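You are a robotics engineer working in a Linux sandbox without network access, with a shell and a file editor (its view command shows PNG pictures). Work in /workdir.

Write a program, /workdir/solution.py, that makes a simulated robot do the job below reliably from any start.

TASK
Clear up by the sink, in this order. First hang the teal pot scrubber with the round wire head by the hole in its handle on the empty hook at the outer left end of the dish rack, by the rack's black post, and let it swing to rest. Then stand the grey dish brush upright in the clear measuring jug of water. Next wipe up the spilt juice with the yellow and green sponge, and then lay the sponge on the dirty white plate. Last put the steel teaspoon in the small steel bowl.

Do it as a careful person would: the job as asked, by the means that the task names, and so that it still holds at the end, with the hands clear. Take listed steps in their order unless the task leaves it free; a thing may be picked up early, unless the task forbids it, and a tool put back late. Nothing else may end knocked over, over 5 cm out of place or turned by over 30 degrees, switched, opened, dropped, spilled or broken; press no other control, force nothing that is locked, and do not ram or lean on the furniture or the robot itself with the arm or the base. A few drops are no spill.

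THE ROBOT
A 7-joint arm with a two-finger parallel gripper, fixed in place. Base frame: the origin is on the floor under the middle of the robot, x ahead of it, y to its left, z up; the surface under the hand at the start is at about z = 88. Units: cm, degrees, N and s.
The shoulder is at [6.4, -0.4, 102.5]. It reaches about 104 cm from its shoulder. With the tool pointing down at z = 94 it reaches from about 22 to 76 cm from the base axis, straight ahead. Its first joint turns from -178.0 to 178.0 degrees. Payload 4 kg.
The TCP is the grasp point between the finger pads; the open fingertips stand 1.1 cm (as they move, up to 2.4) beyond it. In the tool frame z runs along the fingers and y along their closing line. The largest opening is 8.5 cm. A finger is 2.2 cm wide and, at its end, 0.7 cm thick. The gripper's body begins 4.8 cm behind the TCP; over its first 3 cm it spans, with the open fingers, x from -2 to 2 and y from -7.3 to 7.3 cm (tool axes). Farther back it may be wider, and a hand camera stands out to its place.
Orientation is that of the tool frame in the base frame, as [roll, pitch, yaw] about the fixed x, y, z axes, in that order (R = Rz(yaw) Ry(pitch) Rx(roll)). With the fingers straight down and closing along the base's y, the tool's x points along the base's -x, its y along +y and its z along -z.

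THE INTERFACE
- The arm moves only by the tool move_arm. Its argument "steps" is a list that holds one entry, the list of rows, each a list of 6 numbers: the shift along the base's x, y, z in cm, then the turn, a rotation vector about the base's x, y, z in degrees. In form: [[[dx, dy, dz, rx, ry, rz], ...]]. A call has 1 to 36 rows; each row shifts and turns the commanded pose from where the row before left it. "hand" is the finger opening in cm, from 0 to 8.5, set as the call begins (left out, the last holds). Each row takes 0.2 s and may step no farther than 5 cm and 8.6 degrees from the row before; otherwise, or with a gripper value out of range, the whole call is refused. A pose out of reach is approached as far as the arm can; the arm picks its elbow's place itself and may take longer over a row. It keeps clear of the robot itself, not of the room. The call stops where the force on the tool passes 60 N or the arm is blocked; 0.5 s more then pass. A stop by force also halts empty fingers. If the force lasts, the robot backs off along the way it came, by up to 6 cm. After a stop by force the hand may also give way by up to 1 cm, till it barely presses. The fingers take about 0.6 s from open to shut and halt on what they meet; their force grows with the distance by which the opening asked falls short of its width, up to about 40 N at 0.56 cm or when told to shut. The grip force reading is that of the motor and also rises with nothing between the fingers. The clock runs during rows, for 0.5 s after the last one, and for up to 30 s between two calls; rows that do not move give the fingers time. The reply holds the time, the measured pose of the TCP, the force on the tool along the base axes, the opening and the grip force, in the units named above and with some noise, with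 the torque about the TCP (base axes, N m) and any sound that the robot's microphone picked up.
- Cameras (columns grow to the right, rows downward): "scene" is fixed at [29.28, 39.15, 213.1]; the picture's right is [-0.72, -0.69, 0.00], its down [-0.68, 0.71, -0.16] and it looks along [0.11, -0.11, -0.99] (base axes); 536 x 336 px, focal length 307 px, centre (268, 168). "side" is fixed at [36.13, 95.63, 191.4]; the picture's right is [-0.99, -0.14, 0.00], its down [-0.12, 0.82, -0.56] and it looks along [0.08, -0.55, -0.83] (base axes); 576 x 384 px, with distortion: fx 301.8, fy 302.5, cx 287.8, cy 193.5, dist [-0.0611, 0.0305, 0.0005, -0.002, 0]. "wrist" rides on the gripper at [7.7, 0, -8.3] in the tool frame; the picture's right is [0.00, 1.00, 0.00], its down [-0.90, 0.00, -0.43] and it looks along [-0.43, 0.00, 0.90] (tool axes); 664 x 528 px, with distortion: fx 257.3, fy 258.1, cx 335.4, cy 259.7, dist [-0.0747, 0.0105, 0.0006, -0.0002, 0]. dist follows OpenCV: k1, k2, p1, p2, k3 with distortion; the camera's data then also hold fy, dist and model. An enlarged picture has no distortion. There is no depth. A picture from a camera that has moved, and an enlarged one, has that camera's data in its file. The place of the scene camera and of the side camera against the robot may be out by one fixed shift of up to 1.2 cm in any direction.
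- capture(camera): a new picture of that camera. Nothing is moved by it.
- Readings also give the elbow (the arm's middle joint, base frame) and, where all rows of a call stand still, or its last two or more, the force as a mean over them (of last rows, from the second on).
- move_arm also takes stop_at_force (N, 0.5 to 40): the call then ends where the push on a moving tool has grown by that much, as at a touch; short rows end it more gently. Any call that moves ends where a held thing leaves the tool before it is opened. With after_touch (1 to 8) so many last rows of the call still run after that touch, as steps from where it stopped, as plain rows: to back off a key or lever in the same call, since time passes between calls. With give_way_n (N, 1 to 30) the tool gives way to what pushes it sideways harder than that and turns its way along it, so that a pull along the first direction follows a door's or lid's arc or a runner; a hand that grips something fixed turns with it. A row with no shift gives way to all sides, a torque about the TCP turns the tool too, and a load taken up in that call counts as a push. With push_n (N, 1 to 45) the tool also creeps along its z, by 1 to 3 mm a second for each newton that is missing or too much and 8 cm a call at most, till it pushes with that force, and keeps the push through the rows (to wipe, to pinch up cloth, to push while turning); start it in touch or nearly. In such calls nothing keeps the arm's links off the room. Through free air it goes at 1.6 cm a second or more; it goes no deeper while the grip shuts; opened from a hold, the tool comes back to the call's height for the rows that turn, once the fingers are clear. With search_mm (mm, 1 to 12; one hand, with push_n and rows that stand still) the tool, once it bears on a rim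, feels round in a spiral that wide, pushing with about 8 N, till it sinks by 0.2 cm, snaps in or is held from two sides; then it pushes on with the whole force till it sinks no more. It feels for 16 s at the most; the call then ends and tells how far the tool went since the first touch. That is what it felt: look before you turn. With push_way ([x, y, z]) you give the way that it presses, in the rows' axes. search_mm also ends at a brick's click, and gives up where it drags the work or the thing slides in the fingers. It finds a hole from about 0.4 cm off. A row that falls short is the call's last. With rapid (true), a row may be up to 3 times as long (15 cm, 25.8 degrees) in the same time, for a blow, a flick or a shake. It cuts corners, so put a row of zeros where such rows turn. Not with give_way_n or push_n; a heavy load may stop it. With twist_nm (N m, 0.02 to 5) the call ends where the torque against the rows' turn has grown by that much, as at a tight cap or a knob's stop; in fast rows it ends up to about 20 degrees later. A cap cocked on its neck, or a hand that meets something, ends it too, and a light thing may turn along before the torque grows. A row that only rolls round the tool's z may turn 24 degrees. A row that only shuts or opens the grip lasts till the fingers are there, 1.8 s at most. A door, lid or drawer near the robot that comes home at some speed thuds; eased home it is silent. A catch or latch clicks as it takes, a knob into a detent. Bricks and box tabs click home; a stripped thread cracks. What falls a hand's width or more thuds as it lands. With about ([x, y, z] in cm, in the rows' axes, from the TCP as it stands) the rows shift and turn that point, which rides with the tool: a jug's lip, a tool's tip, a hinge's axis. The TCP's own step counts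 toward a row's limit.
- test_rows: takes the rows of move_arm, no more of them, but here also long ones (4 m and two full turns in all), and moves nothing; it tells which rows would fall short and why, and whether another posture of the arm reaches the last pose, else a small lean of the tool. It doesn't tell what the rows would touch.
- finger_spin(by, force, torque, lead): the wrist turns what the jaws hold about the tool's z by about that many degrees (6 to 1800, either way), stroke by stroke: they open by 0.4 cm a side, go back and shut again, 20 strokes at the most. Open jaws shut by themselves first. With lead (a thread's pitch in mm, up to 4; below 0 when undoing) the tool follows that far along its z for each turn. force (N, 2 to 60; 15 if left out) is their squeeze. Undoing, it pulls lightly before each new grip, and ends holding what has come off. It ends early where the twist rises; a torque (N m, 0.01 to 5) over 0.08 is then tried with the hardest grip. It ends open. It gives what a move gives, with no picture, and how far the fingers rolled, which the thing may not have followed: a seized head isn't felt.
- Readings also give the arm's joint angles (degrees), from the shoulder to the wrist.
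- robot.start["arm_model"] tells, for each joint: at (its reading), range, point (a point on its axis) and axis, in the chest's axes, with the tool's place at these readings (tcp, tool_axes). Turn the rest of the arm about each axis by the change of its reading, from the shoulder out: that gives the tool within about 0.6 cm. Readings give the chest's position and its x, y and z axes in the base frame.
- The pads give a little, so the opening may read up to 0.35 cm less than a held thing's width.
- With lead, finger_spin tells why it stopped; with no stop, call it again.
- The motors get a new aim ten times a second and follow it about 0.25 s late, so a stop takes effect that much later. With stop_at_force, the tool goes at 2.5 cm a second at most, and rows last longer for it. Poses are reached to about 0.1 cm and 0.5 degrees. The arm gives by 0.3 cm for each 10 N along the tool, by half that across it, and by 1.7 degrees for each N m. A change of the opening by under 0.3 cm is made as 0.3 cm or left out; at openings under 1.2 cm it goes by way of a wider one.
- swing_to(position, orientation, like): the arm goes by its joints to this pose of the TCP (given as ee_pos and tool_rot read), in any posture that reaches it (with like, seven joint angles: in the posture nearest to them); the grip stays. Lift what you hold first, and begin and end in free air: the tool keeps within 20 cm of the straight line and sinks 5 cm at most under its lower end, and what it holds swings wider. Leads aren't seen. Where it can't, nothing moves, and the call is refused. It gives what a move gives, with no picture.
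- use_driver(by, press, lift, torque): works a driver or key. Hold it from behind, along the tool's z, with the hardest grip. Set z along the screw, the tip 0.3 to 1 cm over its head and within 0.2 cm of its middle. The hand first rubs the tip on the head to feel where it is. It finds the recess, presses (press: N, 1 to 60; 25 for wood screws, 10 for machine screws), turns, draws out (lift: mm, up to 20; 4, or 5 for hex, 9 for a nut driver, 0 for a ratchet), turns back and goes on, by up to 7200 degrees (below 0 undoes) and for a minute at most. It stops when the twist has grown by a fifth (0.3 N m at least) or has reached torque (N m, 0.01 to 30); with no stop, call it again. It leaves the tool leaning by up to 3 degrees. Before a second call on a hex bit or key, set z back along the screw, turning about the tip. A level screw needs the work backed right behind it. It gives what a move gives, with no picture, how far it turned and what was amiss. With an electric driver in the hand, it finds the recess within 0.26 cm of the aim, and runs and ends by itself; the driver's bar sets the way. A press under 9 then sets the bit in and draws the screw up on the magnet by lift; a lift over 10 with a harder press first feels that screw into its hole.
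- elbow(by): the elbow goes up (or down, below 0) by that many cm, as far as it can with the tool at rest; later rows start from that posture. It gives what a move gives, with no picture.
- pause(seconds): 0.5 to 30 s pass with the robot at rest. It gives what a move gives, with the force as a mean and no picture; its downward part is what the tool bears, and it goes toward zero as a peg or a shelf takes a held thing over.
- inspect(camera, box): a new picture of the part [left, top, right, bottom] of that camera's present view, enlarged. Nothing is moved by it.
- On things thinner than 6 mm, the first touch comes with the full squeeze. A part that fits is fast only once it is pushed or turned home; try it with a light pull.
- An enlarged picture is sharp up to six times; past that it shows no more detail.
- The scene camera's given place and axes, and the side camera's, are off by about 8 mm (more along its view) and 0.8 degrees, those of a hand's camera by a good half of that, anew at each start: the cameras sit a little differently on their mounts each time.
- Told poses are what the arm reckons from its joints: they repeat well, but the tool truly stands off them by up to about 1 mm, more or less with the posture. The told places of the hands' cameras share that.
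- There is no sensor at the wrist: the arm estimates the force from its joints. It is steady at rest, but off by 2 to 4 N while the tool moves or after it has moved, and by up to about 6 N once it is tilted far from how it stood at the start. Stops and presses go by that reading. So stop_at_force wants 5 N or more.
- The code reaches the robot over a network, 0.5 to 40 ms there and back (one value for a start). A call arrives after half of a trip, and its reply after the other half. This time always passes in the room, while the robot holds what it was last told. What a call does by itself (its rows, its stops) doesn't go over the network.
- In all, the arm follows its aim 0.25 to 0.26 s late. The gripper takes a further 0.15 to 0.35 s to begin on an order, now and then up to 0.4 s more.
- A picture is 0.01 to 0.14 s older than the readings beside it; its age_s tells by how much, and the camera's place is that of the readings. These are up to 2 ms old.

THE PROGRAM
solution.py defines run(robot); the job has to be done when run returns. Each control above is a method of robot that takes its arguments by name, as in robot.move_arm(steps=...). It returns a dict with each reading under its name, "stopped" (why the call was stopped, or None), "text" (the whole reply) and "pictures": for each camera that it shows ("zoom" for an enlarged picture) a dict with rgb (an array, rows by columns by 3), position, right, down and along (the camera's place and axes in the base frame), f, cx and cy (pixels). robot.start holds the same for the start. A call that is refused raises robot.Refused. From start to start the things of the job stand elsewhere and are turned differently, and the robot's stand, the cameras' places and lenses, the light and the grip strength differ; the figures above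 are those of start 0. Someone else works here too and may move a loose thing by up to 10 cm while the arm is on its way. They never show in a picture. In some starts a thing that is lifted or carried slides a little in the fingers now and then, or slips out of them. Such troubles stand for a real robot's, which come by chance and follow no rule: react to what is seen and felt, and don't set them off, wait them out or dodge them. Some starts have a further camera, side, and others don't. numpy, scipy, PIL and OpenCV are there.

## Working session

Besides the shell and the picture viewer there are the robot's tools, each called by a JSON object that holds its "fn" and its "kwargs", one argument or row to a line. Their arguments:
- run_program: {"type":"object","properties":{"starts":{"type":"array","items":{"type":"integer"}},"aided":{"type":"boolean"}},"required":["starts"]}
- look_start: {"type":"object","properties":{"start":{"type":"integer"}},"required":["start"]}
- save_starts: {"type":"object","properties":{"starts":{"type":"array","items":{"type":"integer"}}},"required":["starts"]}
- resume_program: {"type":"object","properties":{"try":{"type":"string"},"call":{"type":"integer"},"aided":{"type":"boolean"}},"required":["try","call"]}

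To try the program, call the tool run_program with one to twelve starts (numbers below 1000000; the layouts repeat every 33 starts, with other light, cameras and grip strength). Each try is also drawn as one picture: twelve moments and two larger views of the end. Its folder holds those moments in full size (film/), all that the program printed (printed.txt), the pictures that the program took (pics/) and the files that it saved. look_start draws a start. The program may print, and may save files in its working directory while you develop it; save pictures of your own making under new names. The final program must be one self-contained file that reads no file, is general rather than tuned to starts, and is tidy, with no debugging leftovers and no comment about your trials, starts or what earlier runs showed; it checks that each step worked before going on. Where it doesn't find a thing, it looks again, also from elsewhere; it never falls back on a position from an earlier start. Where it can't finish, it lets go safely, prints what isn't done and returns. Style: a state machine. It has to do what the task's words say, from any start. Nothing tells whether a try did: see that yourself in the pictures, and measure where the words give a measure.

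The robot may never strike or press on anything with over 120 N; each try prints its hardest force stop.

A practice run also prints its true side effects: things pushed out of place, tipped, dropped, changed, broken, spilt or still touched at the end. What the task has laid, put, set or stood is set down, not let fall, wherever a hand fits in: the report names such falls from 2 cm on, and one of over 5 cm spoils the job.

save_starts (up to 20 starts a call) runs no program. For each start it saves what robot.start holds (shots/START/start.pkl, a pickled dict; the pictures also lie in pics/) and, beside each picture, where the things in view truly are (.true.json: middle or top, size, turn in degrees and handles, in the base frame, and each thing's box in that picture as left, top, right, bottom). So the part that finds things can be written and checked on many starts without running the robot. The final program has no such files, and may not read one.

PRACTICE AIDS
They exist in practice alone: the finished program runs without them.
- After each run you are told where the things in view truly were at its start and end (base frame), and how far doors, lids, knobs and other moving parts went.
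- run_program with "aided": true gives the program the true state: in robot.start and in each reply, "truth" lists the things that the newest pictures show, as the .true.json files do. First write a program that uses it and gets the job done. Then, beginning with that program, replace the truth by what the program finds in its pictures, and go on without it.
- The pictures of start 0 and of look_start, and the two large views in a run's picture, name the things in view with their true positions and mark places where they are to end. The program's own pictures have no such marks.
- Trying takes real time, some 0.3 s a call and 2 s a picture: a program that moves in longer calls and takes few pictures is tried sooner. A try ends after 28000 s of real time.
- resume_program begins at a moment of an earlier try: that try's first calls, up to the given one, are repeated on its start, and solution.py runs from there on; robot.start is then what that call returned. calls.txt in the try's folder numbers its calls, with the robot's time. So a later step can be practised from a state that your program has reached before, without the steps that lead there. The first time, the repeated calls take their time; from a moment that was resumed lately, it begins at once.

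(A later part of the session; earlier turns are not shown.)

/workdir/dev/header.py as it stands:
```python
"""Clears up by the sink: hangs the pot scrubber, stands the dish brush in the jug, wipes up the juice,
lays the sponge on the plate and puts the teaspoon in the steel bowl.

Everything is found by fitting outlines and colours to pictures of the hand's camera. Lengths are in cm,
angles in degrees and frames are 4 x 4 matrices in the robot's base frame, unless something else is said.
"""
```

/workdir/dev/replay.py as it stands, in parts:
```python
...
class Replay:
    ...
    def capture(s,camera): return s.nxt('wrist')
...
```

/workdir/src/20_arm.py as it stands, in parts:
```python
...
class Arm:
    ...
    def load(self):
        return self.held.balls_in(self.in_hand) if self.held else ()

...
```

```bash
cd /workdir; cat src/20_arm.py; cat src/10_geometry.py
```

```text
# ---------------------------------------------------------------- the arm and its surroundings

DOWN = pose(axes=np.diag([1.0, -1.0, -1.0]))
CAMERA = pose((7.7, 0, -8.3), np.column_stack([(0, 1, 0), (-0.9028, 0, -0.4301), (-0.4301, 0, 0.9028)]))
WIDE_OPEN = 8.5
PAD_BALLS = 6
LEVER = np.array([2, 2, 1.5, 1.5, 0.8, 1.0, 0.4])


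def fingertip(opening):
    """How far the fingertips stand beyond the TCP at this opening."""
    return min(2.4, np.sqrt(5.715 ** 2 - (opening / 2 - 0.49) ** 2) - 3.2)


def pad_corners(opening):
    return lattice((-1.1, 1.1), (-opening / 2 - 0.7, opening / 2 + 0.7), (fingertip(opening),))


def hand_balls(opening):
    """Balls (x, y, z, radius) in the tool frame that cover the hand; the pads come first."""
    half, tip = opening / 2, fingertip(opening)
    paired = [(0.5, half + 0.4, tip - 0.7, 0.7), (-0.5, half + 0.4, tip - 0.7, 0.7),
              (0, half + 0.6, tip - 2.4, 1.2), (0, half + 1.5, tip - 4.8, 1.7),
              (0, 3 + 0.31 * opening, tip / 2 - 5.8, 1.8), (0, 4.4 + 0.12 * opening, -6.8, 2.0), (5.3, 2.6, -16, 2.6)]
    single = [(0, 0, -7.5, 3.4), (0, 0, -11.5, 4.2), (0, 0, -16, 4.3), (0, 0, -21, 4.3), (0, 0, -26, 5.5),
              (0, 0, -31, 6.5), (8.2, 0, -9.4, 2.2), (5, 0, -9.5, 1.8)]
    return np.array([(x, side * y, z, r) for x, y, z, r in paired for side in (1, -1)] + single)


class Kinematics:
    """The arm's joints, in radians; every method takes a stack of postures or poses."""

    def __init__(self, start):
        model = start["arm_model"]
        chest = pose(start["chest position"], np.array(start["chest axes"]).T)
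        self.zero = np.radians(model["at"])
        self.low, self.high = (np.radians(model["range"]) + np.radians([5, -5])).T
        self.points = carry(chest, model["point"])
        self.axes = unit(np.array(model["axis"]) @ chest[:3, :3].T)
        self.tool = tool_pose(start)
        self.shoulder = self.points[1]
        self.upper, self.fore, self.hand = np.linalg.norm(
            np.diff([*self.points[[1, 3, 5]], self.tool[:3, 3]], axis=0), axis=1)

    def forward(self, postures):
        """The tool's frames, and a point and the axis of each joint."""
        count = len(postures)
        moved = np.tile(np.eye(4), (count, 1, 1))
        points, axes = np.empty((2, count, 7, 3))
        for joint, (point, axis) in enumerate(zip(self.points, self.axes)):
            points[:, joint], axes[:, joint] = carry(moved, point), moved[:, :3, :3] @ axis
            angle = (postures[:, joint] - self.zero[joint])[:, None, None]
            cross = np.cross(np.eye(3), axis)
            step = np.tile(np.eye(4), (count, 1, 1))
            step[:, :3, :3] += np.sin(angle) * cross + (1 - np.cos(angle)) * (cross @ cross)
            step[:, :3, 3] = point - step[:, :3, :3] @ point
            moved = moved @ step
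        return moved @ self.tool, points, axes

    def track(self, frames, postures, rounds=25):
        """The postures near the given ones that reach the frames, and which of them do."""
        for _ in range(rounds):
            tools, points, axes = self.forward(postures)
            swing = Rotation.from_matrix(frames[:, :3, :3] @ np.swapaxes(tools[:, :3, :3], 1, 2)).as_rotvec()
            miss = np.hstack([(frames[:, :3, 3] - tools[:, :3, 3]) / 30, swing])
            reached = np.abs(miss).max(axis=1) < 2e-3
            if reached.all():
                break
            rates = np.concatenate([np.cross(axes, tools[:, None, :3, 3] - points) / 30, axes], axis=2)
            pull = np.linalg.solve(np.swapaxes(rates, 1, 2) @ rates + 1e-3 * np.eye(6), miss[..., None])
            step = (rates @ pull)[..., 0]
            step /= np.maximum(1, np.abs(step).max(axis=1, keepdims=True) / 0.3)
            postures = np.clip(postures + step, self.low, self.high)
        return postures, reached

    def solve(self, frames, bend):
        """Postures with the elbow up and the wrist bent to the given side (1 or -1)."""
        reach = frames[:, :3, 3] - self.hand * frames[:, :3, 2] - self.shoulder
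        span = np.clip(np.linalg.norm(reach, axis=1), 25, self.upper + self.fore - 0.2)
        postures = np.zeros((len(frames), 7))
        postures[:, 0] = np.arctan2(reach[:, 1], reach[:, 0])
        postures[:, 1] = (np.arctan2(np.hypot(reach[:, 0], reach[:, 1]), reach[:, 2])
                          - np.arccos((self.upper ** 2 + span ** 2 - self.fore ** 2) / (2 * self.upper * span)))
        postures[:, 3] = np.arccos((span ** 2 - self.upper ** 2 - self.fore ** 2) / (2 * self.upper * self.fore))

        def angle(axis, a, b):
            return np.arctan2(np.sum(axis * np.cross(a, b), axis=1), np.sum(a * b, axis=1))

        tools, _, axes = self.forward(postures)
        hinge = bend * unit(np.cross(tools[:, :3, 2], frames[:, :3, 2]))
        postures[:, 4] = angle(axes[:, 4], axes[:, 5], hinge)
        postures[:, 5] = angle(hinge, tools[:, :3, 2], frames[:, :3, 2])
        tools, _, axes = self.forward(postures)
        postures[:, 6] = angle(axes[:, 6], tools[:, :3, 0], frames[:, :3, 0])
        return self.track(frames, np.clip(postures, self.low, self.high))


def beyond(a, b):
    """The distance from a corner, below 0 inside it, given the distances beyond its two faces."""
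    return np.sqrt(np.maximum(a, 0) ** 2 + np.maximum(b, 0) ** 2) + np.minimum(np.maximum(a, b), 0)


@dataclass
class Block:
    """An upright prism with rounded corners, or only its wall."""
    frame: np.ndarray
    half: tuple
    radius: float
    bottom: float
    top: float
    hollow: bool = False

    def gap(self, points):
        (cos, sin), x, y = self.frame[:2, 0], points[..., 0] - self.frame[0, 3], points[..., 1] - self.frame[1, 3]
        side = beyond(np.abs(cos * x + sin * y) - self.half[0], np.abs(cos * y - sin * x) - self.half[1]) - self.radius
        if self.hollow:
            side = np.abs(side)
        return beyond(side, np.maximum(self.bottom - points[..., 2], points[..., 2] - self.top))


def box(frame, xs, ys, zs):
    middle = frame @ shift(np.mean(xs), np.mean(ys))
    return Block(middle, (np.ptp(xs) / 2, np.ptp(ys) / 2), 0.0, *zs)


@dataclass
class Balls:
    balls: np.ndarray

    def gap(self, points):
        gaps = cdist(self.balls[:, :3], points.reshape(-1, 3)) - self.balls[:, 3:]
        return gaps.min(axis=0).reshape(points.shape[:-1])


@dataclass
class Several:
    parts: tuple

    def gap(self, points):
        return np.min([part.gap(points) for part in self.parts], axis=0)


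class Planner:
    """Finds postures and paths that keep the arm, and what it holds, off the obstacles."""

    def __init__(self, kinematics):
        self.kinematics = kinematics
        self.obstacles = {"counter": box(pose(), (-300, 300), (-300, 300), (0, COUNTER)),
                          "mast": Block(shift(-3, 18), (0, 0), 3.0, 0, 150),
                          "mast head": Block(shift(0, 17), (5, 5), 2.0, 150, 160)}
        self.random = np.random.default_rng(0)
        self.risk = None

    def clearance(self, postures, opening, load=(), touching=()):
        """The least gap of each posture. Pads and load may come up to what is named in touching."""
        tools, joints, _ = self.kinematics.forward(postures)
        balls = np.vstack([np.reshape(load, (-1, 4)), hand_balls(opening)])
        points = carry(tools, balls[:, :3])
        shoulder, elbow, wrist = joints[:, 1:2], joints[:, 3:4], joints[:, 5:6]
        share = np.clip(np.sum((points - shoulder) * (elbow - shoulder), axis=2) / self.kinematics.upper ** 2, 0, 1)
        own = np.linalg.norm(points - shoulder - share[..., None] * (elbow - shoulder), axis=2) - 6.5
        column = Block(pose(self.kinematics.points[0]), (0, 0), 6.0, 0, self.kinematics.shoulder[2])
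        least = (np.minimum(own, column.gap(points)) - balls[:, 3]).min(axis=1)
        links = [elbow + t * (wrist - elbow) for t in (0, 0.3, 0.55, 0.8)] + [shoulder + 0.7 * (elbow - shoulder)]
        points = np.concatenate([points, *links], axis=1)
        radii = np.r_[balls[:, 3], 7.5, 5.5, 4.8, 5.5, 6.0]
        for name, obstacle in self.obstacles.items():
            first = len(load) + PAD_BALLS if name in touching else 0
            least = np.minimum(least, (obstacle.gap(points[:, first:]) - radii[first:]).min(axis=1))
        return least

    def rate(self, ways, near, opening, load=(), touching=()):
        """The first posture and the cost of each way (a row of tool frames); infinite where it is barred."""
        ways = np.asarray(ways)
        firsts, costs = np.zeros((len(ways), 7)), np.full(len(ways), np.inf)
        for bend in (1, -1):
            first, able = self.kinematics.solve(ways[:, 0], bend)
            alive = np.flatnonzero(able)
            postures, gap, cost = first[alive], np.inf, 0.25 * np.abs(first[alive] - near).max(axis=1)
            for step in range(ways.shape[1]):
                if not len(alive):
                    break
                onward, able = self.kinematics.track(ways[alive, step], postures, 12)
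                cost += np.maximum(np.abs(onward - postures).max(axis=1) - 0.9, 0) + self.strain(onward) / 2
                gap = np.minimum(gap, self.clearance(onward, opening, load, touching))
                able &= gap > -0.4
                alive, postures, gap, cost = alive[able], onward[able], gap[able], cost[able]
            cost = cost + 0.15 * np.maximum(3.5 - gap, 0) ** 2
            better = cost < costs[alive]
            firsts[alive[better]], costs[alive[better]] = first[alive[better]], cost[better]
        return firsts, costs

    def strain(self, postures):
        """A cost for nearness to the joints' ends and for an elbow that is swung aside."""
        slack = np.minimum(postures - self.kinematics.low, self.kinematics.high - postures)
        return np.sum(np.maximum(1 - slack / 0.2, 0) ** 2, axis=1) + 0.3 * postures[:, 2] ** 2

    def path(self, start, goal, opening, load):
        """Postures from start to goal with as wide a margin as can be found: an empty hand goes high, a load low."""
        ends = np.array([start, goal])
        at_ends = self.clearance(ends, opening, load) - 0.4

        def slack(postures):
            """By how much postures keep the margin, which narrows toward a cramped end."""
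            away = np.maximum(np.linalg.norm((postures[:, None] - ends) * LEVER, axis=2) - 0.1, 0)
            needed = np.maximum(at_ends + margin * away, np.minimum(at_ends + 8 * away, 0)).min(axis=1)
            return self.clearance(postures, opening, load) - np.minimum(needed, margin)

        def advance(a, b):
            """The postures from a toward b, as far as they keep the margin, and whether that is all the way."""
            postures = np.linspace(a, b, int(np.abs(b - a).max() / 0.04) + 2)[1:]
            good = slack(postures) >= 0
            return postures[np.logical_and.accumulate(good)], good.all()

        def toll(postures):
            tools = self.kinematics.forward(postures)[0]
            risk = (self.risk(carry(tools, load[:, :3])).mean(axis=1) if len(load)
                    else np.maximum(COUNTER + 25 - tools[:, 2, 3], 0) / 30)
            return (0.25 + risk) ** 2 + 3 * np.maximum(0.4 - slack(postures), 0) ** 2 + 0.3 * self.strain(postures)

        def routes():
            if np.linalg.norm((goal - start) * LEVER) < 1.1:
                yield ends
            yield self.ease(self.by_hub(ends, toll), toll)
            route = ends if advance(start, goal)[1] else self.grow(ends, self.scatter(ends, count // 2), advance)
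            if route is not None:
                route = self.shorten(route, advance)
                yield self.ease(route, toll)
                yield route

        for margin, count in ((3.0, 200), (2.0, 400), (1.0, 800)):
            for found in routes():
                if slack(along(found, 0.04)).min() > -0.15 * margin:
                    return found[1:]
        raise Trouble("no clear path")

    def by_hub(self, ends, toll):
        """The cheapest of some routes with one corner, at which the tool is already turned as at the end."""
        first, last = self.kinematics.forward(ends)[0]
        places = between(first, last, 0.4)[:3, 3] + self.random.normal(0, 10, (80, 3))
        hubs = self.kinematics.track(np.array([pose(place, last[:3, :3]) for place in places]),
                                     np.tile(ends[1], (len(places), 1)), 10)[0]
        hubs = np.vstack([hubs, ends.mean(axis=0)])
        legs = np.linspace(hubs[:, None], ends, 8, endpoint=False)
        tolls = np.sqrt(toll(legs.reshape(-1, 7))).reshape(legs.shape[:3]).mean(axis=0)
        cheapest = np.argmin(np.sum(tolls * np.linalg.norm(hubs[:, None] - ends, axis=2), axis=1))
        return [ends[0], hubs[cheapest], ends[1]]

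    @staticmethod
    def shorten(route, advance):
        """Cuts the corners of a route, to and fro."""
        for _ in range(4):
            rest, route = along(route, 0.15, LEVER)[::-1], []
            while len(rest) > 1:
                route.append(rest[0])
                rest = rest[next(i for i in range(len(rest) - 1, 0, -1) if i == 1 or advance(rest[0], rest[i])[1]):]
            route.append(rest[0])
        return route

    def ease(self, route, toll):
        """Bends a route so that the toll of its postures, weighed by its steps, comes to the least."""
        corners = along(route, 0.9)
        if len(corners) < 3:
            return corners
        mix = along(np.eye(len(corners)), 0.2)

        def total(inner):
            corners[1:-1] = inner.reshape(-1, 7)
            postures = mix @ corners
            tolls = toll((postures[:, None] + 0.01 * np.eye(8, 7)).reshape(-1, 7)).reshape(-1, 8)
            here, steps = tolls[:, 7:], np.diff(postures, axis=0, prepend=postures[:1], append=postures[-1:])
            weights = np.convolve(np.sum(steps ** 2, axis=1), (1, 1), "valid")[:, None]
            rises = weights * (tolls[:, :7] - here) / 0.01
            rises -= 2 * np.diff(steps * np.convolve(here[:, 0], (1, 1))[:, None], axis=0)
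            return np.sum(weights * here), (mix.T @ rises)[1:-1].ravel()

        limits = list(zip(self.kinematics.low, self.kinematics.high)) * (len(corners) - 2)
        found = optimize.minimize(total, corners[1:-1].flatten(), jac=True, bounds=limits, options={"maxfun": 70})
        corners[1:-1] = found.x.reshape(-1, 7)
        return corners

    def scatter(self, ends, count):
        """Random postures: with the tool drawn back from either end, and between such."""
        tools, random = self.kinematics.forward(ends)[0], self.random
        frames = [shift(*random.normal(0, 6, 3)) @ backed(tools[i % 2], *random.uniform(0, 20, 2))
                  @ turn(random.normal(size=3), 15) for i in range(count)]
        near = self.kinematics.track(np.array(frames), np.tile(ends, (count // 2, 1)), 10)[0]
        a, b = near[random.integers(count, size=(2, count))]
        spread = random.uniform(0.1, 1, (count, 1)) * (0.7, 0.35, 0.15, 0.6, 0.5, 0.5, 0.6)
        mixed = a + random.random((count, 1)) * (b - a) + random.normal(0, spread)
        return random.permutation(np.vstack([near, np.clip(mixed, self.kinematics.low, self.kinematics.high)]))

    @staticmethod
    def grow(ends, aims, advance):
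        """Grows a tree of postures from each end toward the aims, and returns a route once they meet."""
        trees = [[[end]] for end in ends]
        for count, aim in enumerate(aims):
            routes = {}
            for side in (count % 2, 1 - count % 2):
                tips = np.array([route[-1] for route in trees[side]])
                route = trees[side][int(np.argmin(np.linalg.norm((tips - aim) * LEVER, axis=1)))]
                postures, whole = advance(route[-1], aim)
                if not len(postures):
                    break
                aim = postures[-1 if whole else len(postures) * 2 // 3]
                routes[side] = route + [aim]
                trees[side].append(routes[side])
            else:
                if whole:
                    return routes[0] + routes[1][-2::-1]
        return None


def backed(frames, distance, rise=0.0):
    """Tool frames drawn back along the fingers, and raised."""
    return shift(z=rise) @ frames @ shift(z=-distance)


def tool_pose(reading):
    return pose(reading["ee_pos"], Rotation.from_euler("xyz", reading["tool_rot"], degrees=True).as_matrix())


class Arm:
    """Moves the real arm, keeps its latest readings and knows what it holds."""

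    def __init__(self, robot):
        self.robot, self.reading = robot, robot.start
        self.kinematics = Kinematics(robot.start)
        self.planner = Planner(self.kinematics)
        self.held, self.in_hand, self.lost_at = None, pose(), None

    @property
    def tool(self):
        return tool_pose(self.reading)

    @property
    def posture(self):
        return np.radians(self.reading["joint angles"])

    @property
    def opening(self):
        return float(np.clip(self.reading["grip_width"], 0, WIDE_OPEN))

    @property
    def load(self):
        return self.held.balls_in(self.in_hand) if self.held else ()

    def note(self, reading):
        """Keeps a reply, and tells whether the move was stopped."""
        self.reading = reading
        if self.held and not self.held.is_held(reading):
            name, self.held = self.held.name, None
            self.lost_at = shift(*(self.tool @ self.in_hand)[:2, 3], COUNTER)
            raise Trouble(f"the {name} slipped out of the fingers")
        return bool(reading["stopped"])

    def pause(self, seconds):
        self.note(self.robot.pause(seconds=seconds))

    def fingers(self, opening):
        self.note(self.robot.move_arm(steps=[[[0.0] * 6]], hand=float(opening)))

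    def glide(self, *frames, step=2.5, **options):
        """Goes on straight lines through the frames, and tells whether it was stopped on the way."""
        rows, last = [], self.tool
        for frame in frames:
            distance, angle = apart(last, frame)
            count = int(max(distance / step, angle / (2 * step))) + 1
            swing = Rotation.from_matrix(frame[:3, :3] @ last[:3, :3].T).as_rotvec(degrees=True)
            rows += [(np.r_[frame[:3, 3] - last[:3, 3], swing] / count).tolist()] * count
            last = frame
        return any(self.note(self.robot.move_arm(steps=[rows[first:first + 36]], **options))
                   for first in range(0, len(rows), 36))

    def go(self, *frames, **options):
        """Glides where nothing is to be touched."""
        if self.glide(*frames, **options):
            raise Trouble(f"the arm was stopped: {self.reading['stopped']}")
        if apart(self.tool, frames[-1])[0] > 1.0:
            raise Trouble("the arm fell short of its goal")

    def route(self, goal):
        """Postures, at most 45 degrees apart, that lead to this one and clear all known obstacles."""
        corners = [self.posture, *self.planner.path(self.posture, goal, self.opening, self.load)]
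        return [posture for a, b in zip(corners, corners[1:])
                for posture in np.linspace(a, b, int(np.abs(b - a).max() / np.radians(45)) + 2)[1:]]

    def swing(self, posture):
        frames = self.kinematics.forward(np.linspace(self.posture, posture, 7)[1:])[0]
        try:
            stopped = self.note(self.robot.swing_to(
                position=frames[-1, :3, 3].tolist(), like=np.degrees(posture).tolist(),
                orientation=Rotation.from_matrix(frames[-1, :3, :3]).as_euler("xyz", degrees=True).tolist()))
        except self.robot.Refused:
            stopped = self.glide(*frames)
        if stopped:
            raise Trouble(f"the arm was stopped: {self.reading['stopped']}")
import itertools
from dataclasses import dataclass, replace
from enum import Enum, auto
from functools import cached_property

import cv2
import numpy as np
from numpy.lib.stride_tricks import sliding_window_view
from scipy import ndimage, optimize
from scipy.spatial.distance import cdist
from scipy.spatial.transform import Rotation

COUNTER = 88.0
X, Y, Z = np.eye(3)


class Trouble(Exception):
    """A step did not work; the state machine decides how to go on."""


# ---------------------------------------------------------------- geometry

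def unit(v):
    v = np.asarray(v, float)
    return v / np.maximum(np.linalg.norm(v, axis=-1, keepdims=True), 1e-9)


def pose(position=(0, 0, 0), axes=np.eye(3)):
    frame = np.eye(4)
    frame[:3, :3], frame[:3, 3] = axes, position
    return frame


def turn(axis, degrees):
    return pose(axes=Rotation.from_rotvec(np.asarray(axis, float) * degrees, degrees=True).as_matrix())


def shift(x=0.0, y=0.0, z=0.0):
    return pose((x, y, z))


def inverse(frame):
    return np.linalg.inv(frame)


def carry(frame, points):
    """The points of a frame (or of a stack of frames) in the outer axes."""
    points = np.asarray(points, float)
    if points.ndim == 1:
        return frame[..., :3, :3] @ points + frame[..., :3, 3]
    return points @ np.swapaxes(frame[..., :3, :3], -1, -2) + frame[..., None, :3, 3]


def heading(v):
    return float(np.degrees(np.arctan2(v[1], v[0])))


def wrap(degrees):
    return (degrees + 180) % 360 - 180


def between(a, b, share):
    """The frame so far along the straight way from a to b."""
    swing = Rotation.from_matrix(b[:3, :3] @ a[:3, :3].T).as_rotvec()
    return pose(a[:3, 3] + share * (b[:3, 3] - a[:3, 3]),
                Rotation.from_rotvec(share * swing).as_matrix() @ a[:3, :3])


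def apart(a, b):
    """Distance (cm) and angle (degrees) between two frames."""
    angle = Rotation.from_matrix(b[:3, :3] @ a[:3, :3].T).magnitude()
    return float(np.linalg.norm(b[:3, 3] - a[:3, 3])), float(np.degrees(angle))


def along(corners, step, weights=1.0):
    """The corners of a polyline, with points between them at most a step apart."""
    corners = np.asarray(corners, float)
    pieces = [np.linspace(a, b, int(np.linalg.norm((b - a) * weights) / step) + 1, endpoint=False)
              for a, b in zip(corners, corners[1:])]
    return np.vstack([*pieces, corners[-1]])


def circle(radius, z=0.0, count=60, x=0.0):
    angle = np.arange(count) * 2 * np.pi / count
    return np.column_stack([x + radius * np.cos(angle), radius * np.sin(angle), np.full(count, z)])


def lattice(*ranges):
    return np.array(list(itertools.product(*ranges)), float)


def moves(rows):
    """A stack of frames from rows of a shift and a rotation vector."""
    frames = np.tile(np.eye(4), (len(rows), 1, 1))
    frames[:, :3, 3], frames[:, :3, :3] = rows[:, :3], Rotation.from_rotvec(rows[:, 3:], degrees=True).as_matrix()
    return frames


def refine(score, frame, spread, pivot=(0, 0, 0), count=120, rounds=10):
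    """The best frame near this one and its score, found by narrowing a cloud of moves about a pivot."""
    random, middle, scatter = np.random.default_rng(0), np.zeros(6), np.diag(spread)
    found, most = frame, -np.inf
    for _ in range(rounds):
        rows = np.vstack([middle, middle + random.normal(size=(count, len(scatter))) @ scatter])
        frames = frame @ pose(pivot) @ moves(rows) @ inverse(pose(pivot))
        scores = score(frames)
        good = np.argsort(-scores)[:12]
        if scores[good[0]] > most:
            found, most = frames[good[0]], float(scores[good[0]])
        middle, scatter = rows[good].mean(axis=0), (rows[good] - middle) / np.sqrt(len(good))
    return found, most
```

```bash
cd /workdir; ls runs | tail -30; ls runs/059_start167 | head -30; sed -n 105,175p runs/059_start167/calls.txt | cut -c1-220; cat dev/t90.py; cat dev/mk_dev.sh dev/mk_final.sh
```

```text
057_start39
057_start54
057_start59
057_start92
058_start300
058_start301
058_start302
058_start303
058_start304
058_start305
058_start306
058_start307
058_start308
058_start309
058_start310
058_start59
059_start160
059_start161
059_start162
059_start163
059_start164
059_start165
059_start166
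059_start167
059_start168
059_start179
059_start180
059_start181
060_start161
060_start167
calls.txt
film
film.png
pics
printed.txt
solution.py
105 167.7 s capture
106 169.2 s move_arm
107 170.2 s pause
108 171.6 s move_arm
109 174.4 s swing_to
110 174.5 s capture
111 178.1 s swing_to
112 181.9 s move_arm
113 184.6 s move_arm
114 192.4 s move_arm
115 198.9 s move_arm
116 200.4 s move_arm
117 202.8 s swing_to
118 202.9 s capture
119 205.4 s swing_to
120 207.7 s swing_to
121 209.2 s move_arm
122 210.9 s move_arm
123 213.3 s move_arm
124 213.3 s capture
125 215.5 s move_arm
126 216.7 s move_arm
127 218.6 s move_arm
128 220.3 s swing_to
129 220.3 s capture
130 225.1 s swing_to
131 227.1 s swing_to
132 228.4 s swing_to
133 229.6 s move_arm
134 229.6 s capture
135 231.7 s move_arm
136 234.0 s move_arm
137 236.3 s move_arm
138 236.3 s capture
139 237.6 s move_arm
140 238.7 s pause
141 240.2 s move_arm
142 243.5 s swing_to
143 245.6 s swing_to
144 247.2 s swing_to
145 248.8 s swing_to
146 250.3 s move_arm
147 252.2 s move_arm
148 254.5 s move_arm
149 254.5 s capture
150 255.6 s move_arm
151 256.5 s move_arm
152 258.4 s move_arm
153 261.1 s swing_to
154 263.2 s swing_to
155 265.4 s swing_to
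156 267.9 s swing_to
157 267.9 s capture
158 271.4 s swing_to
159 273.8 s swing_to
160 276.1 s swing_to
161 278.1 s swing_to
162 279.4 s swing_to
163 280.9 s swing_to
from ds import *
run='059_start167'
S=Sight.__new__(Sight); S.mounting=mounting(run); S.counter=S.worktop=None; S.arm=FakeArm(); S.arm.held=None
sc=json.load(open(f'runs/{run}/pics/000_scene.json')); p,d=np.array(sc['position']),np.array(sc['along']); S.middle=p+d*(COUNTER-p[2])/d[2]
S.develop(data(f'runs/{run}/pics/008_wrist')); S.arm.opening=4.5
p=S.develop(data(f'runs/{run}/pics/117_wrist')); S.picture=lambda past_load=True:p
jug=shift(57,11.8,COUNTER)@turn(Z,-58)@shift(-1.4)
F=S.resting(BRUSH,JUG,jug); print(REPORT,carry(F,[(10,0,2),(-11.7,0,0.6)]),jug[:3,3])
im=canvas(p,2,.8)
for o in LOOKS[BRUSH][0].outlines: draw(im,p,F,o,2)
cv2.imwrite('view/a.png',im[200:800,350:950])
# mk_dev.sh [run call [experiment.py]]
cd /workdir; (cat src/*.py; [ -n "$1" ] && echo "RESUME = ('$1', $2)"; [ -n "$3" ] && cat dev/$3; cat dev/trace_run.py) > solution.py; python -c "import solution"
cd /workdir; cat dev/header.py src/*.py | grep -v REPORT > solution.py; python -c "import solution"; awk 'length > 120 {print FILENAME": "FNR": "length}' solution.py; python -m pyflakes solution.py 2>/dev/null
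```

```bash
cd /workdir; cat > solution.py <<'EOF'
def run(robot):
    print(robot.start["ee_pos"], robot.start["tool_rot"], robot.start["joint angles"], robot.start.get("stopped"))
    r = robot.capture(camera="scene")
    for t in r.get("truth", []):
        if "brush" in str(t.get("name")) or "jug" in str(t.get("name")):
            print(t)
EOF
cat dev/trace_run.py | head -80; python - <<'EOF'
import json,glob
for f in sorted(glob.glob('/workdir/runs/059_start167/pics/*.json'))[-12:]:
    d=json.load(open(f)); print(f.split('/')[-1], d.get('position'))
EOF
```

```text
RESUME = globals().get('RESUME')
def run(robot):
    import time, json, sys
    log, known, now = [], {t['name']: t for t in robot.start.get('truth', [])}, {}
    trail = []
    NAMES = {'plate': 'lunch plate'}
    class Spy:
        Refused = robot.Refused; start = robot.start; calls = 0
        def __getattr__(s, name):
            def call(**k):
                Spy.calls += 1
                try: r = getattr(robot, name)(**k)
                except robot.Refused as e: trail.append(dict(call=Spy.calls, name=name, refused=str(e), like=k.get('like'))); raise
                if 'joint angles' in r: trail.append(dict(call=Spy.calls, name=name, q=list(map(float, r['joint angles'])), like=k.get('like'), f=list(map(float, r['ft_force'])), stopped=r.get('stopped'), opening=float(r['grip_width']), held=job.arm.held and job.arm.held.name))
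                if name in ('capture', 'inspect'):
                    now.clear(); now.update({t['name']: t for t in r.get('truth', [])}); known.update(now)
                    f = sys._getframe(2); st = []
                    while f: st.append(f.f_code.co_name); f = f.f_back
                    a = job.arm
                    log.append(dict(kind='zoom' if name == 'inspect' else 'wrist', stack=st[:5], step=job.step.words if job.left else '', truth=dict(now), known=dict(known), tool=a.tool.tolist(), opening=a.opening, held=a.held and a.held.name, in_hand=a.in_hand.tolist(), clock=r['clock'] if 'clock' in r else a.reading['clock'], places={k.name: None if v is None else v.tolist() for k, v in job.places.items()}, hook=None if job.hook is None else job.hook.tolist()))
                elif r.get('stopped') and 'as much as was asked' not in r['stopped']: say('STOPPED@%d(%s; %s %s q %s f %s)' % (Spy.calls, r['stopped'][:60], np.round(r['ee_pos']), np.round(r['tool_rot']), np.round(r['joint angles']), np.round(r['ft_force'])))
                return r
            return call
    line = []
    def say(t): line.append(t)
    import pickle, io, os
    spy = Spy(); THINGS = {t.name: t for t in LOOKS}
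    class P(pickle.Pickler):
        def persistent_id(s, o):
            if o is spy: return 'robot'
            if isinstance(o, type) and globals().get(o.__name__) is o: return 'type' + o.__name__
            if isinstance(o, (Utensil, Vessel)): return o.name
            if isinstance(o, Step): return 'step%d' % STEPS.index(o)
            if isinstance(o, Picture) and o is not job.sight.lens or getattr(o, '__name__', '') in ('g', 'held', 'badness', 'dropping', 'exp') or o is job.arm.reading or job.clutter and o is job.clutter.distance and o is not None: return 'none'
    class U(pickle.Unpickler):
        def persistent_load(s, i): return spy if i == 'robot' else None if i == 'none' else STEPS[int(i[4:])] if i[:4] == 'step' else globals()[i[4:]] if i[:4] == 'type' else THINGS[i]
    first = State.SURVEY
    if RESUME:
        job, name, known0 = U(__import__('gzip').open('/workdir/runs/%s/state_%d.pkl' % RESUME)).load(); first = State[name.upper()]; job.arm.reading = robot.start; Spy.calls = RESUME[1]; known.update(known0)
        for o in (job, job.sight, job.arm):
            for k in [k for k in vars(o) if hasattr(type(o), k)]: delattr(o, k)
        job.survey = lambda: first
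        if job.arm.held: job.planner.risk = job.clutter.risk(tuple(job.planner.obstacles.values()))
    else:
        if 'START' in globals(): Spy.start = pickle.load(open(START, 'rb'))
        job = Job(spy); job.arm.reading = robot.start
    job.sight.lens.light = job.sight.lens.edges = None
    def keep(name):
        if name in ('drag', 'topple', 'pick', 'hang', 'stand', 'wipe', 'lay', 'put', 'shift', 'recover', 'check') and not RESUME:
            with __import__('gzip').open('state_%d.pkl' % Spy.calls, 'wb', 1) as f: P(f).dump((job, name, known))
    if 'EXPERIMENT' in globals(): EXPERIMENT(job, known, say)
    def flush():
        if line: print(' '.join(line)); line.clear()
    for st in State:
        name = st.name.lower()
        if hasattr(job, name):
            def wrap_(f, name=name):
                def g():
                    say('%s@%d' % (name.upper(), Spy.calls)); keep(name)
                    try: return f()
                    except Exception: flush(); raise
                return g
            setattr(job, name, wrap_(getattr(job, name)))
    class Report(list):
        def append(s, x):
            if len(x) == 4:
                if x[2] < 0.3 or x[3][0] > 0.7 or x[1] < 0.5: say('g(%.1f %.2f %.1f)' % (x[1], x[2], x[3][0]))
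            elif x[0] in ('resting', 'wide') or x[1] < (0.55 if x[0][:3] == 'pot' else 0.35): say('%s%.2f' % (x[0][:4], x[1]))
    globals()['REPORT'] = Report()
    def error(thing, frame):
        t = known.get(NAMES.get(thing.name, thing.name))
        if t is None: return ''
        c = carry(frame, {SCRUBBER: (10.65, 0, 0), JUG: (1.4, 0, 0)}.get(thing, (0, 0, 0)))
        e = np.linalg.norm(c[:2] - t['centre'][:2]); a = wrap(heading(frame[:3, 0]) - t['yaw'] - 90 * (thing is SCRUBBER)) if thing in (SCRUBBER, BRUSH, SPOON, JUG) else 0
        return '%s!%.1f,%.0f' % (thing.name.split()[-1], e, a) if e > 1.0 or abs(a) > 6 else ''
    for name in ('search', 'locate'):
        def wrap2(f):
            def g(thing, *a):
                frame = f(thing, *a); t = thing.name.split()[-1] + '?' if frame is None else error(thing, frame)
108_wrist.json [46.81, 4.33, 110.77]
117_wrist.json [48.4, 5.3, 132.57]
122_wrist.json [58.98, 39.12, 110.5]
126_wrist.json [64.5, 39.47, 102.31]
132_wrist.json [51.61, 55.72, 121.05]
143_wrist.json [48.15, 38.14, 116.02]
149_wrist.json [59.57, 63.26, 103.31]
155_wrist.json [51.42, 55.48, 120.12]
161_wrist.json [32.12, 19.29, 106.25]
165_wrist.json [32.25, 21.57, 96.64]
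178_wrist.json [79.99, -10.47, 92.71]
186_wrist.json [66.16, -4.97, 117.78]
```

{"fn": "resume_program", "kwargs": {
  "try": "059_start167",
  "call": 145,
  "aided": true
}}

```text
start 167: the program ran to its end; ended at 249 s after 1 calls; force stops 0; side effects: jug tipped; spilled 352 ml or g; jug was pushed out of place; teaspoon is still touched; something was spilt; picture: runs/061_start167/film.png
truly, at the start (base frame, cm): pot scrubber middle [41.5, 17.9, 89.4], turned 0.0 degrees; can opener hook top [91.0, 8.0, 116.7], turned -90.0 degrees; dish brush middle [67.5, 47.2, 90.0], turned 1.0 degrees; sponge middle [64.0, 39.5, 89.6]; lunch plate middle [59.1, 63.2, 89.0], turned -86.0 degrees; teaspoon middle [32.5, 30.0, 88.7], turned -93.0 degrees; steel bowl middle [86.5, -5.0, 90.7], turned -90.0 degrees; measuring jug middle [57.0, 11.8, 95.2], turned -58.0 degrees
truly, at the end (base frame, cm): pot scrubber middle [90.7, 8.0, 105.3], turned 87.0 degrees; can opener hook top [91.0, 8.0, 116.7], turned -90.0 degrees; dish brush middle [72.0, 5.7, 90.3], turned 139.0 degrees; jug top [58.4, 15.6, 93.0], turned -117.0 degrees; sponge middle [59.1, 63.2, 90.2]; lunch plate middle [59.1, 63.2, 89.0], turned -86.0 degrees; teaspoon middle [87.5, -1.8, 100.9], turned -115.0 degrees; steel bowl middle [87.3, -5.4, 90.7], turned -92.0 degrees; potato masher middle [92.2, -0.6, 111.8], turned -90.0 degrees; ginger grater middle [94.6, -13.1, 114.7], turned -90.0 degrees; mesh skimmer middle [99.7, -15.8, 108.3], turned -90.0 degrees; salt spoon middle [77.1, 20.7, 97.6], turned -115.0 degrees; salt jar lid middle [77.1, 20.7, 98.3], turned -90.0 degrees; patterned bowl middle [84.6, -5.9, 127.3], turned 94.0 degrees; rice bowl middle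 [84.6, -1.9, 128.1], turned -66.0 degrees; salt jar middle [77.1, 20.7, 93.2], turned -90.0 degrees
truly, parts that move: cutlery drawer slides from 0 (shut) to 420 (open) mm: 0 at the start, 0 to 0 on the way, 0 at the end; utensil drawer slides from 0 (shut) to 420 (open) mm: 0 at the start, 0 to 0 on the way, 0 at the end; tea drawer slides from 0 (shut) to 420 (open) mm: 0 at the start, 0 to 0 on the way, 0 at the end; kettle switch turns from 0 (shut) to 14 (open) degrees: 0 at the start, 0 to 0 on the way, 0 at the end; spray bottle trigger turns from 0 (shut) to 20 (open) degrees: -0 at the start, -0 to -0 on the way, -0 at the end
[86.68, -1.54, 102.68] [-141.3, 51.4, -98.7] [-17.2, 49.8, -1.5, 62.6, -69.1, 46.4, -59.5] None
{'name': 'dish brush', 'centre': [72.0, 5.7, 90.3], 'size': [25.0, 5.0, 3.9], 'yaw': 139.0, 'tilt': 3, 'foot_top_z': [87.8, 92.8], 'handles': [[77.0, 1.5, 89.5]]}
{'name': 'jug', 'top': [58.4, 15.6, 93.0], 'size': [7.2, 7.2], 'yaw': -117.0}
```

{"fn": "resume_program", "kwargs": {
  "try": "059_start167",
  "call": 143,
  "aided": true
}}

```text
start 167: the program ran to its end; ended at 246 s after 1 calls; force stops 0; side effects: teaspoon is still touched; picture: runs/062_start167/film.png
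truly, at the start (base frame, cm): pot scrubber middle [41.5, 17.9, 89.4], turned 0.0 degrees; can opener hook top [91.0, 8.0, 116.7], turned -90.0 degrees; dish brush middle [67.5, 47.2, 90.0], turned 1.0 degrees; sponge middle [64.0, 39.5, 89.6]; lunch plate middle [59.1, 63.2, 89.0], turned -86.0 degrees; teaspoon middle [32.5, 30.0, 88.7], turned -93.0 degrees; steel bowl middle [86.5, -5.0, 90.7], turned -90.0 degrees; measuring jug middle [57.0, 11.8, 95.2], turned -58.0 degrees
truly, at the end (base frame, cm): pot scrubber middle [90.7, 8.0, 105.3], turned 87.0 degrees; can opener hook top [91.0, 8.0, 116.7], turned -90.0 degrees; dish brush middle [57.9, 15.0, 99.7], turned -132.0 degrees; sponge middle [59.1, 63.2, 90.2]; lunch plate middle [59.1, 63.2, 89.0], turned -86.0 degrees; teaspoon middle [54.0, 31.3, 115.3], turned -72.0 degrees; steel bowl middle [86.5, -5.0, 90.7], turned -90.0 degrees; plastic beaker middle [69.5, 29.6, 97.7], turned -90.0 degrees; plastic beaker middle [69.5, 29.6, 94.3], turned -90.0 degrees; measuring jug middle [57.0, 11.8, 95.2], turned -58.0 degrees; sugar jar lid middle [76.7, 27.7, 98.1], turned -90.0 degrees; salt spoon middle [77.1, 20.7, 97.6], turned -115.0 degrees; salt jar lid middle [77.1, 20.7, 98.3], turned -90.0 degrees; salt jar middle [77.1, 20.7, 93.2], turned -90.0 degrees; slotted wire stand middle [89.0, 26.5, 98.1], turned -90.0 degrees; cutlery drawer middle [51.7, 30.0, 75.2], slid to 0.0 (shut 0.0, open 42.0)
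truly, parts that move: cutlery drawer slides from 0 (shut) to 420 (open) mm: 0 at the start, 0 to 0 on the way, 0 at the end; utensil drawer slides from 0 (shut) to 420 (open) mm: 0 at the start, 0 to 0 on the way, 0 at the end; tea drawer slides from 0 (shut) to 420 (open) mm: 0 at the start, 0 to 0 on the way, 0 at the end; kettle switch turns from 0 (shut) to 14 (open) degrees: 0 at the start, 0 to 0 on the way, 0 at the end; spray bottle trigger turns from 0 (shut) to 20 (open) degrees: -0 at the start, -0 to -0 on the way, -0 at the end
[53.08, 31.17, 117.32] [-147.1, 41.6, -61.6] [4.5, 14.8, -8.7, 87.3, -49.5, 59.9, -67.8] None
{'name': 'dish brush', 'centre': [57.9, 15.0, 99.7], 'size': [25.0, 5.0, 3.9], 'yaw': -132.0, 'tilt': 59, 'foot_top_z': [87.8, 111.6], 'handles': [[60.6, 17.9, 105.0]]}
{'name': 'measuring jug', 'centre': [57.0, 11.8, 95.2], 'size': [17.3, 12.0, 14.5], 'yaw': -58.0, 'tilt': 0, 'foot_top_z': [88.0, 102.5], 'handles': [[61.2, 5.0, 96.0]]}
```

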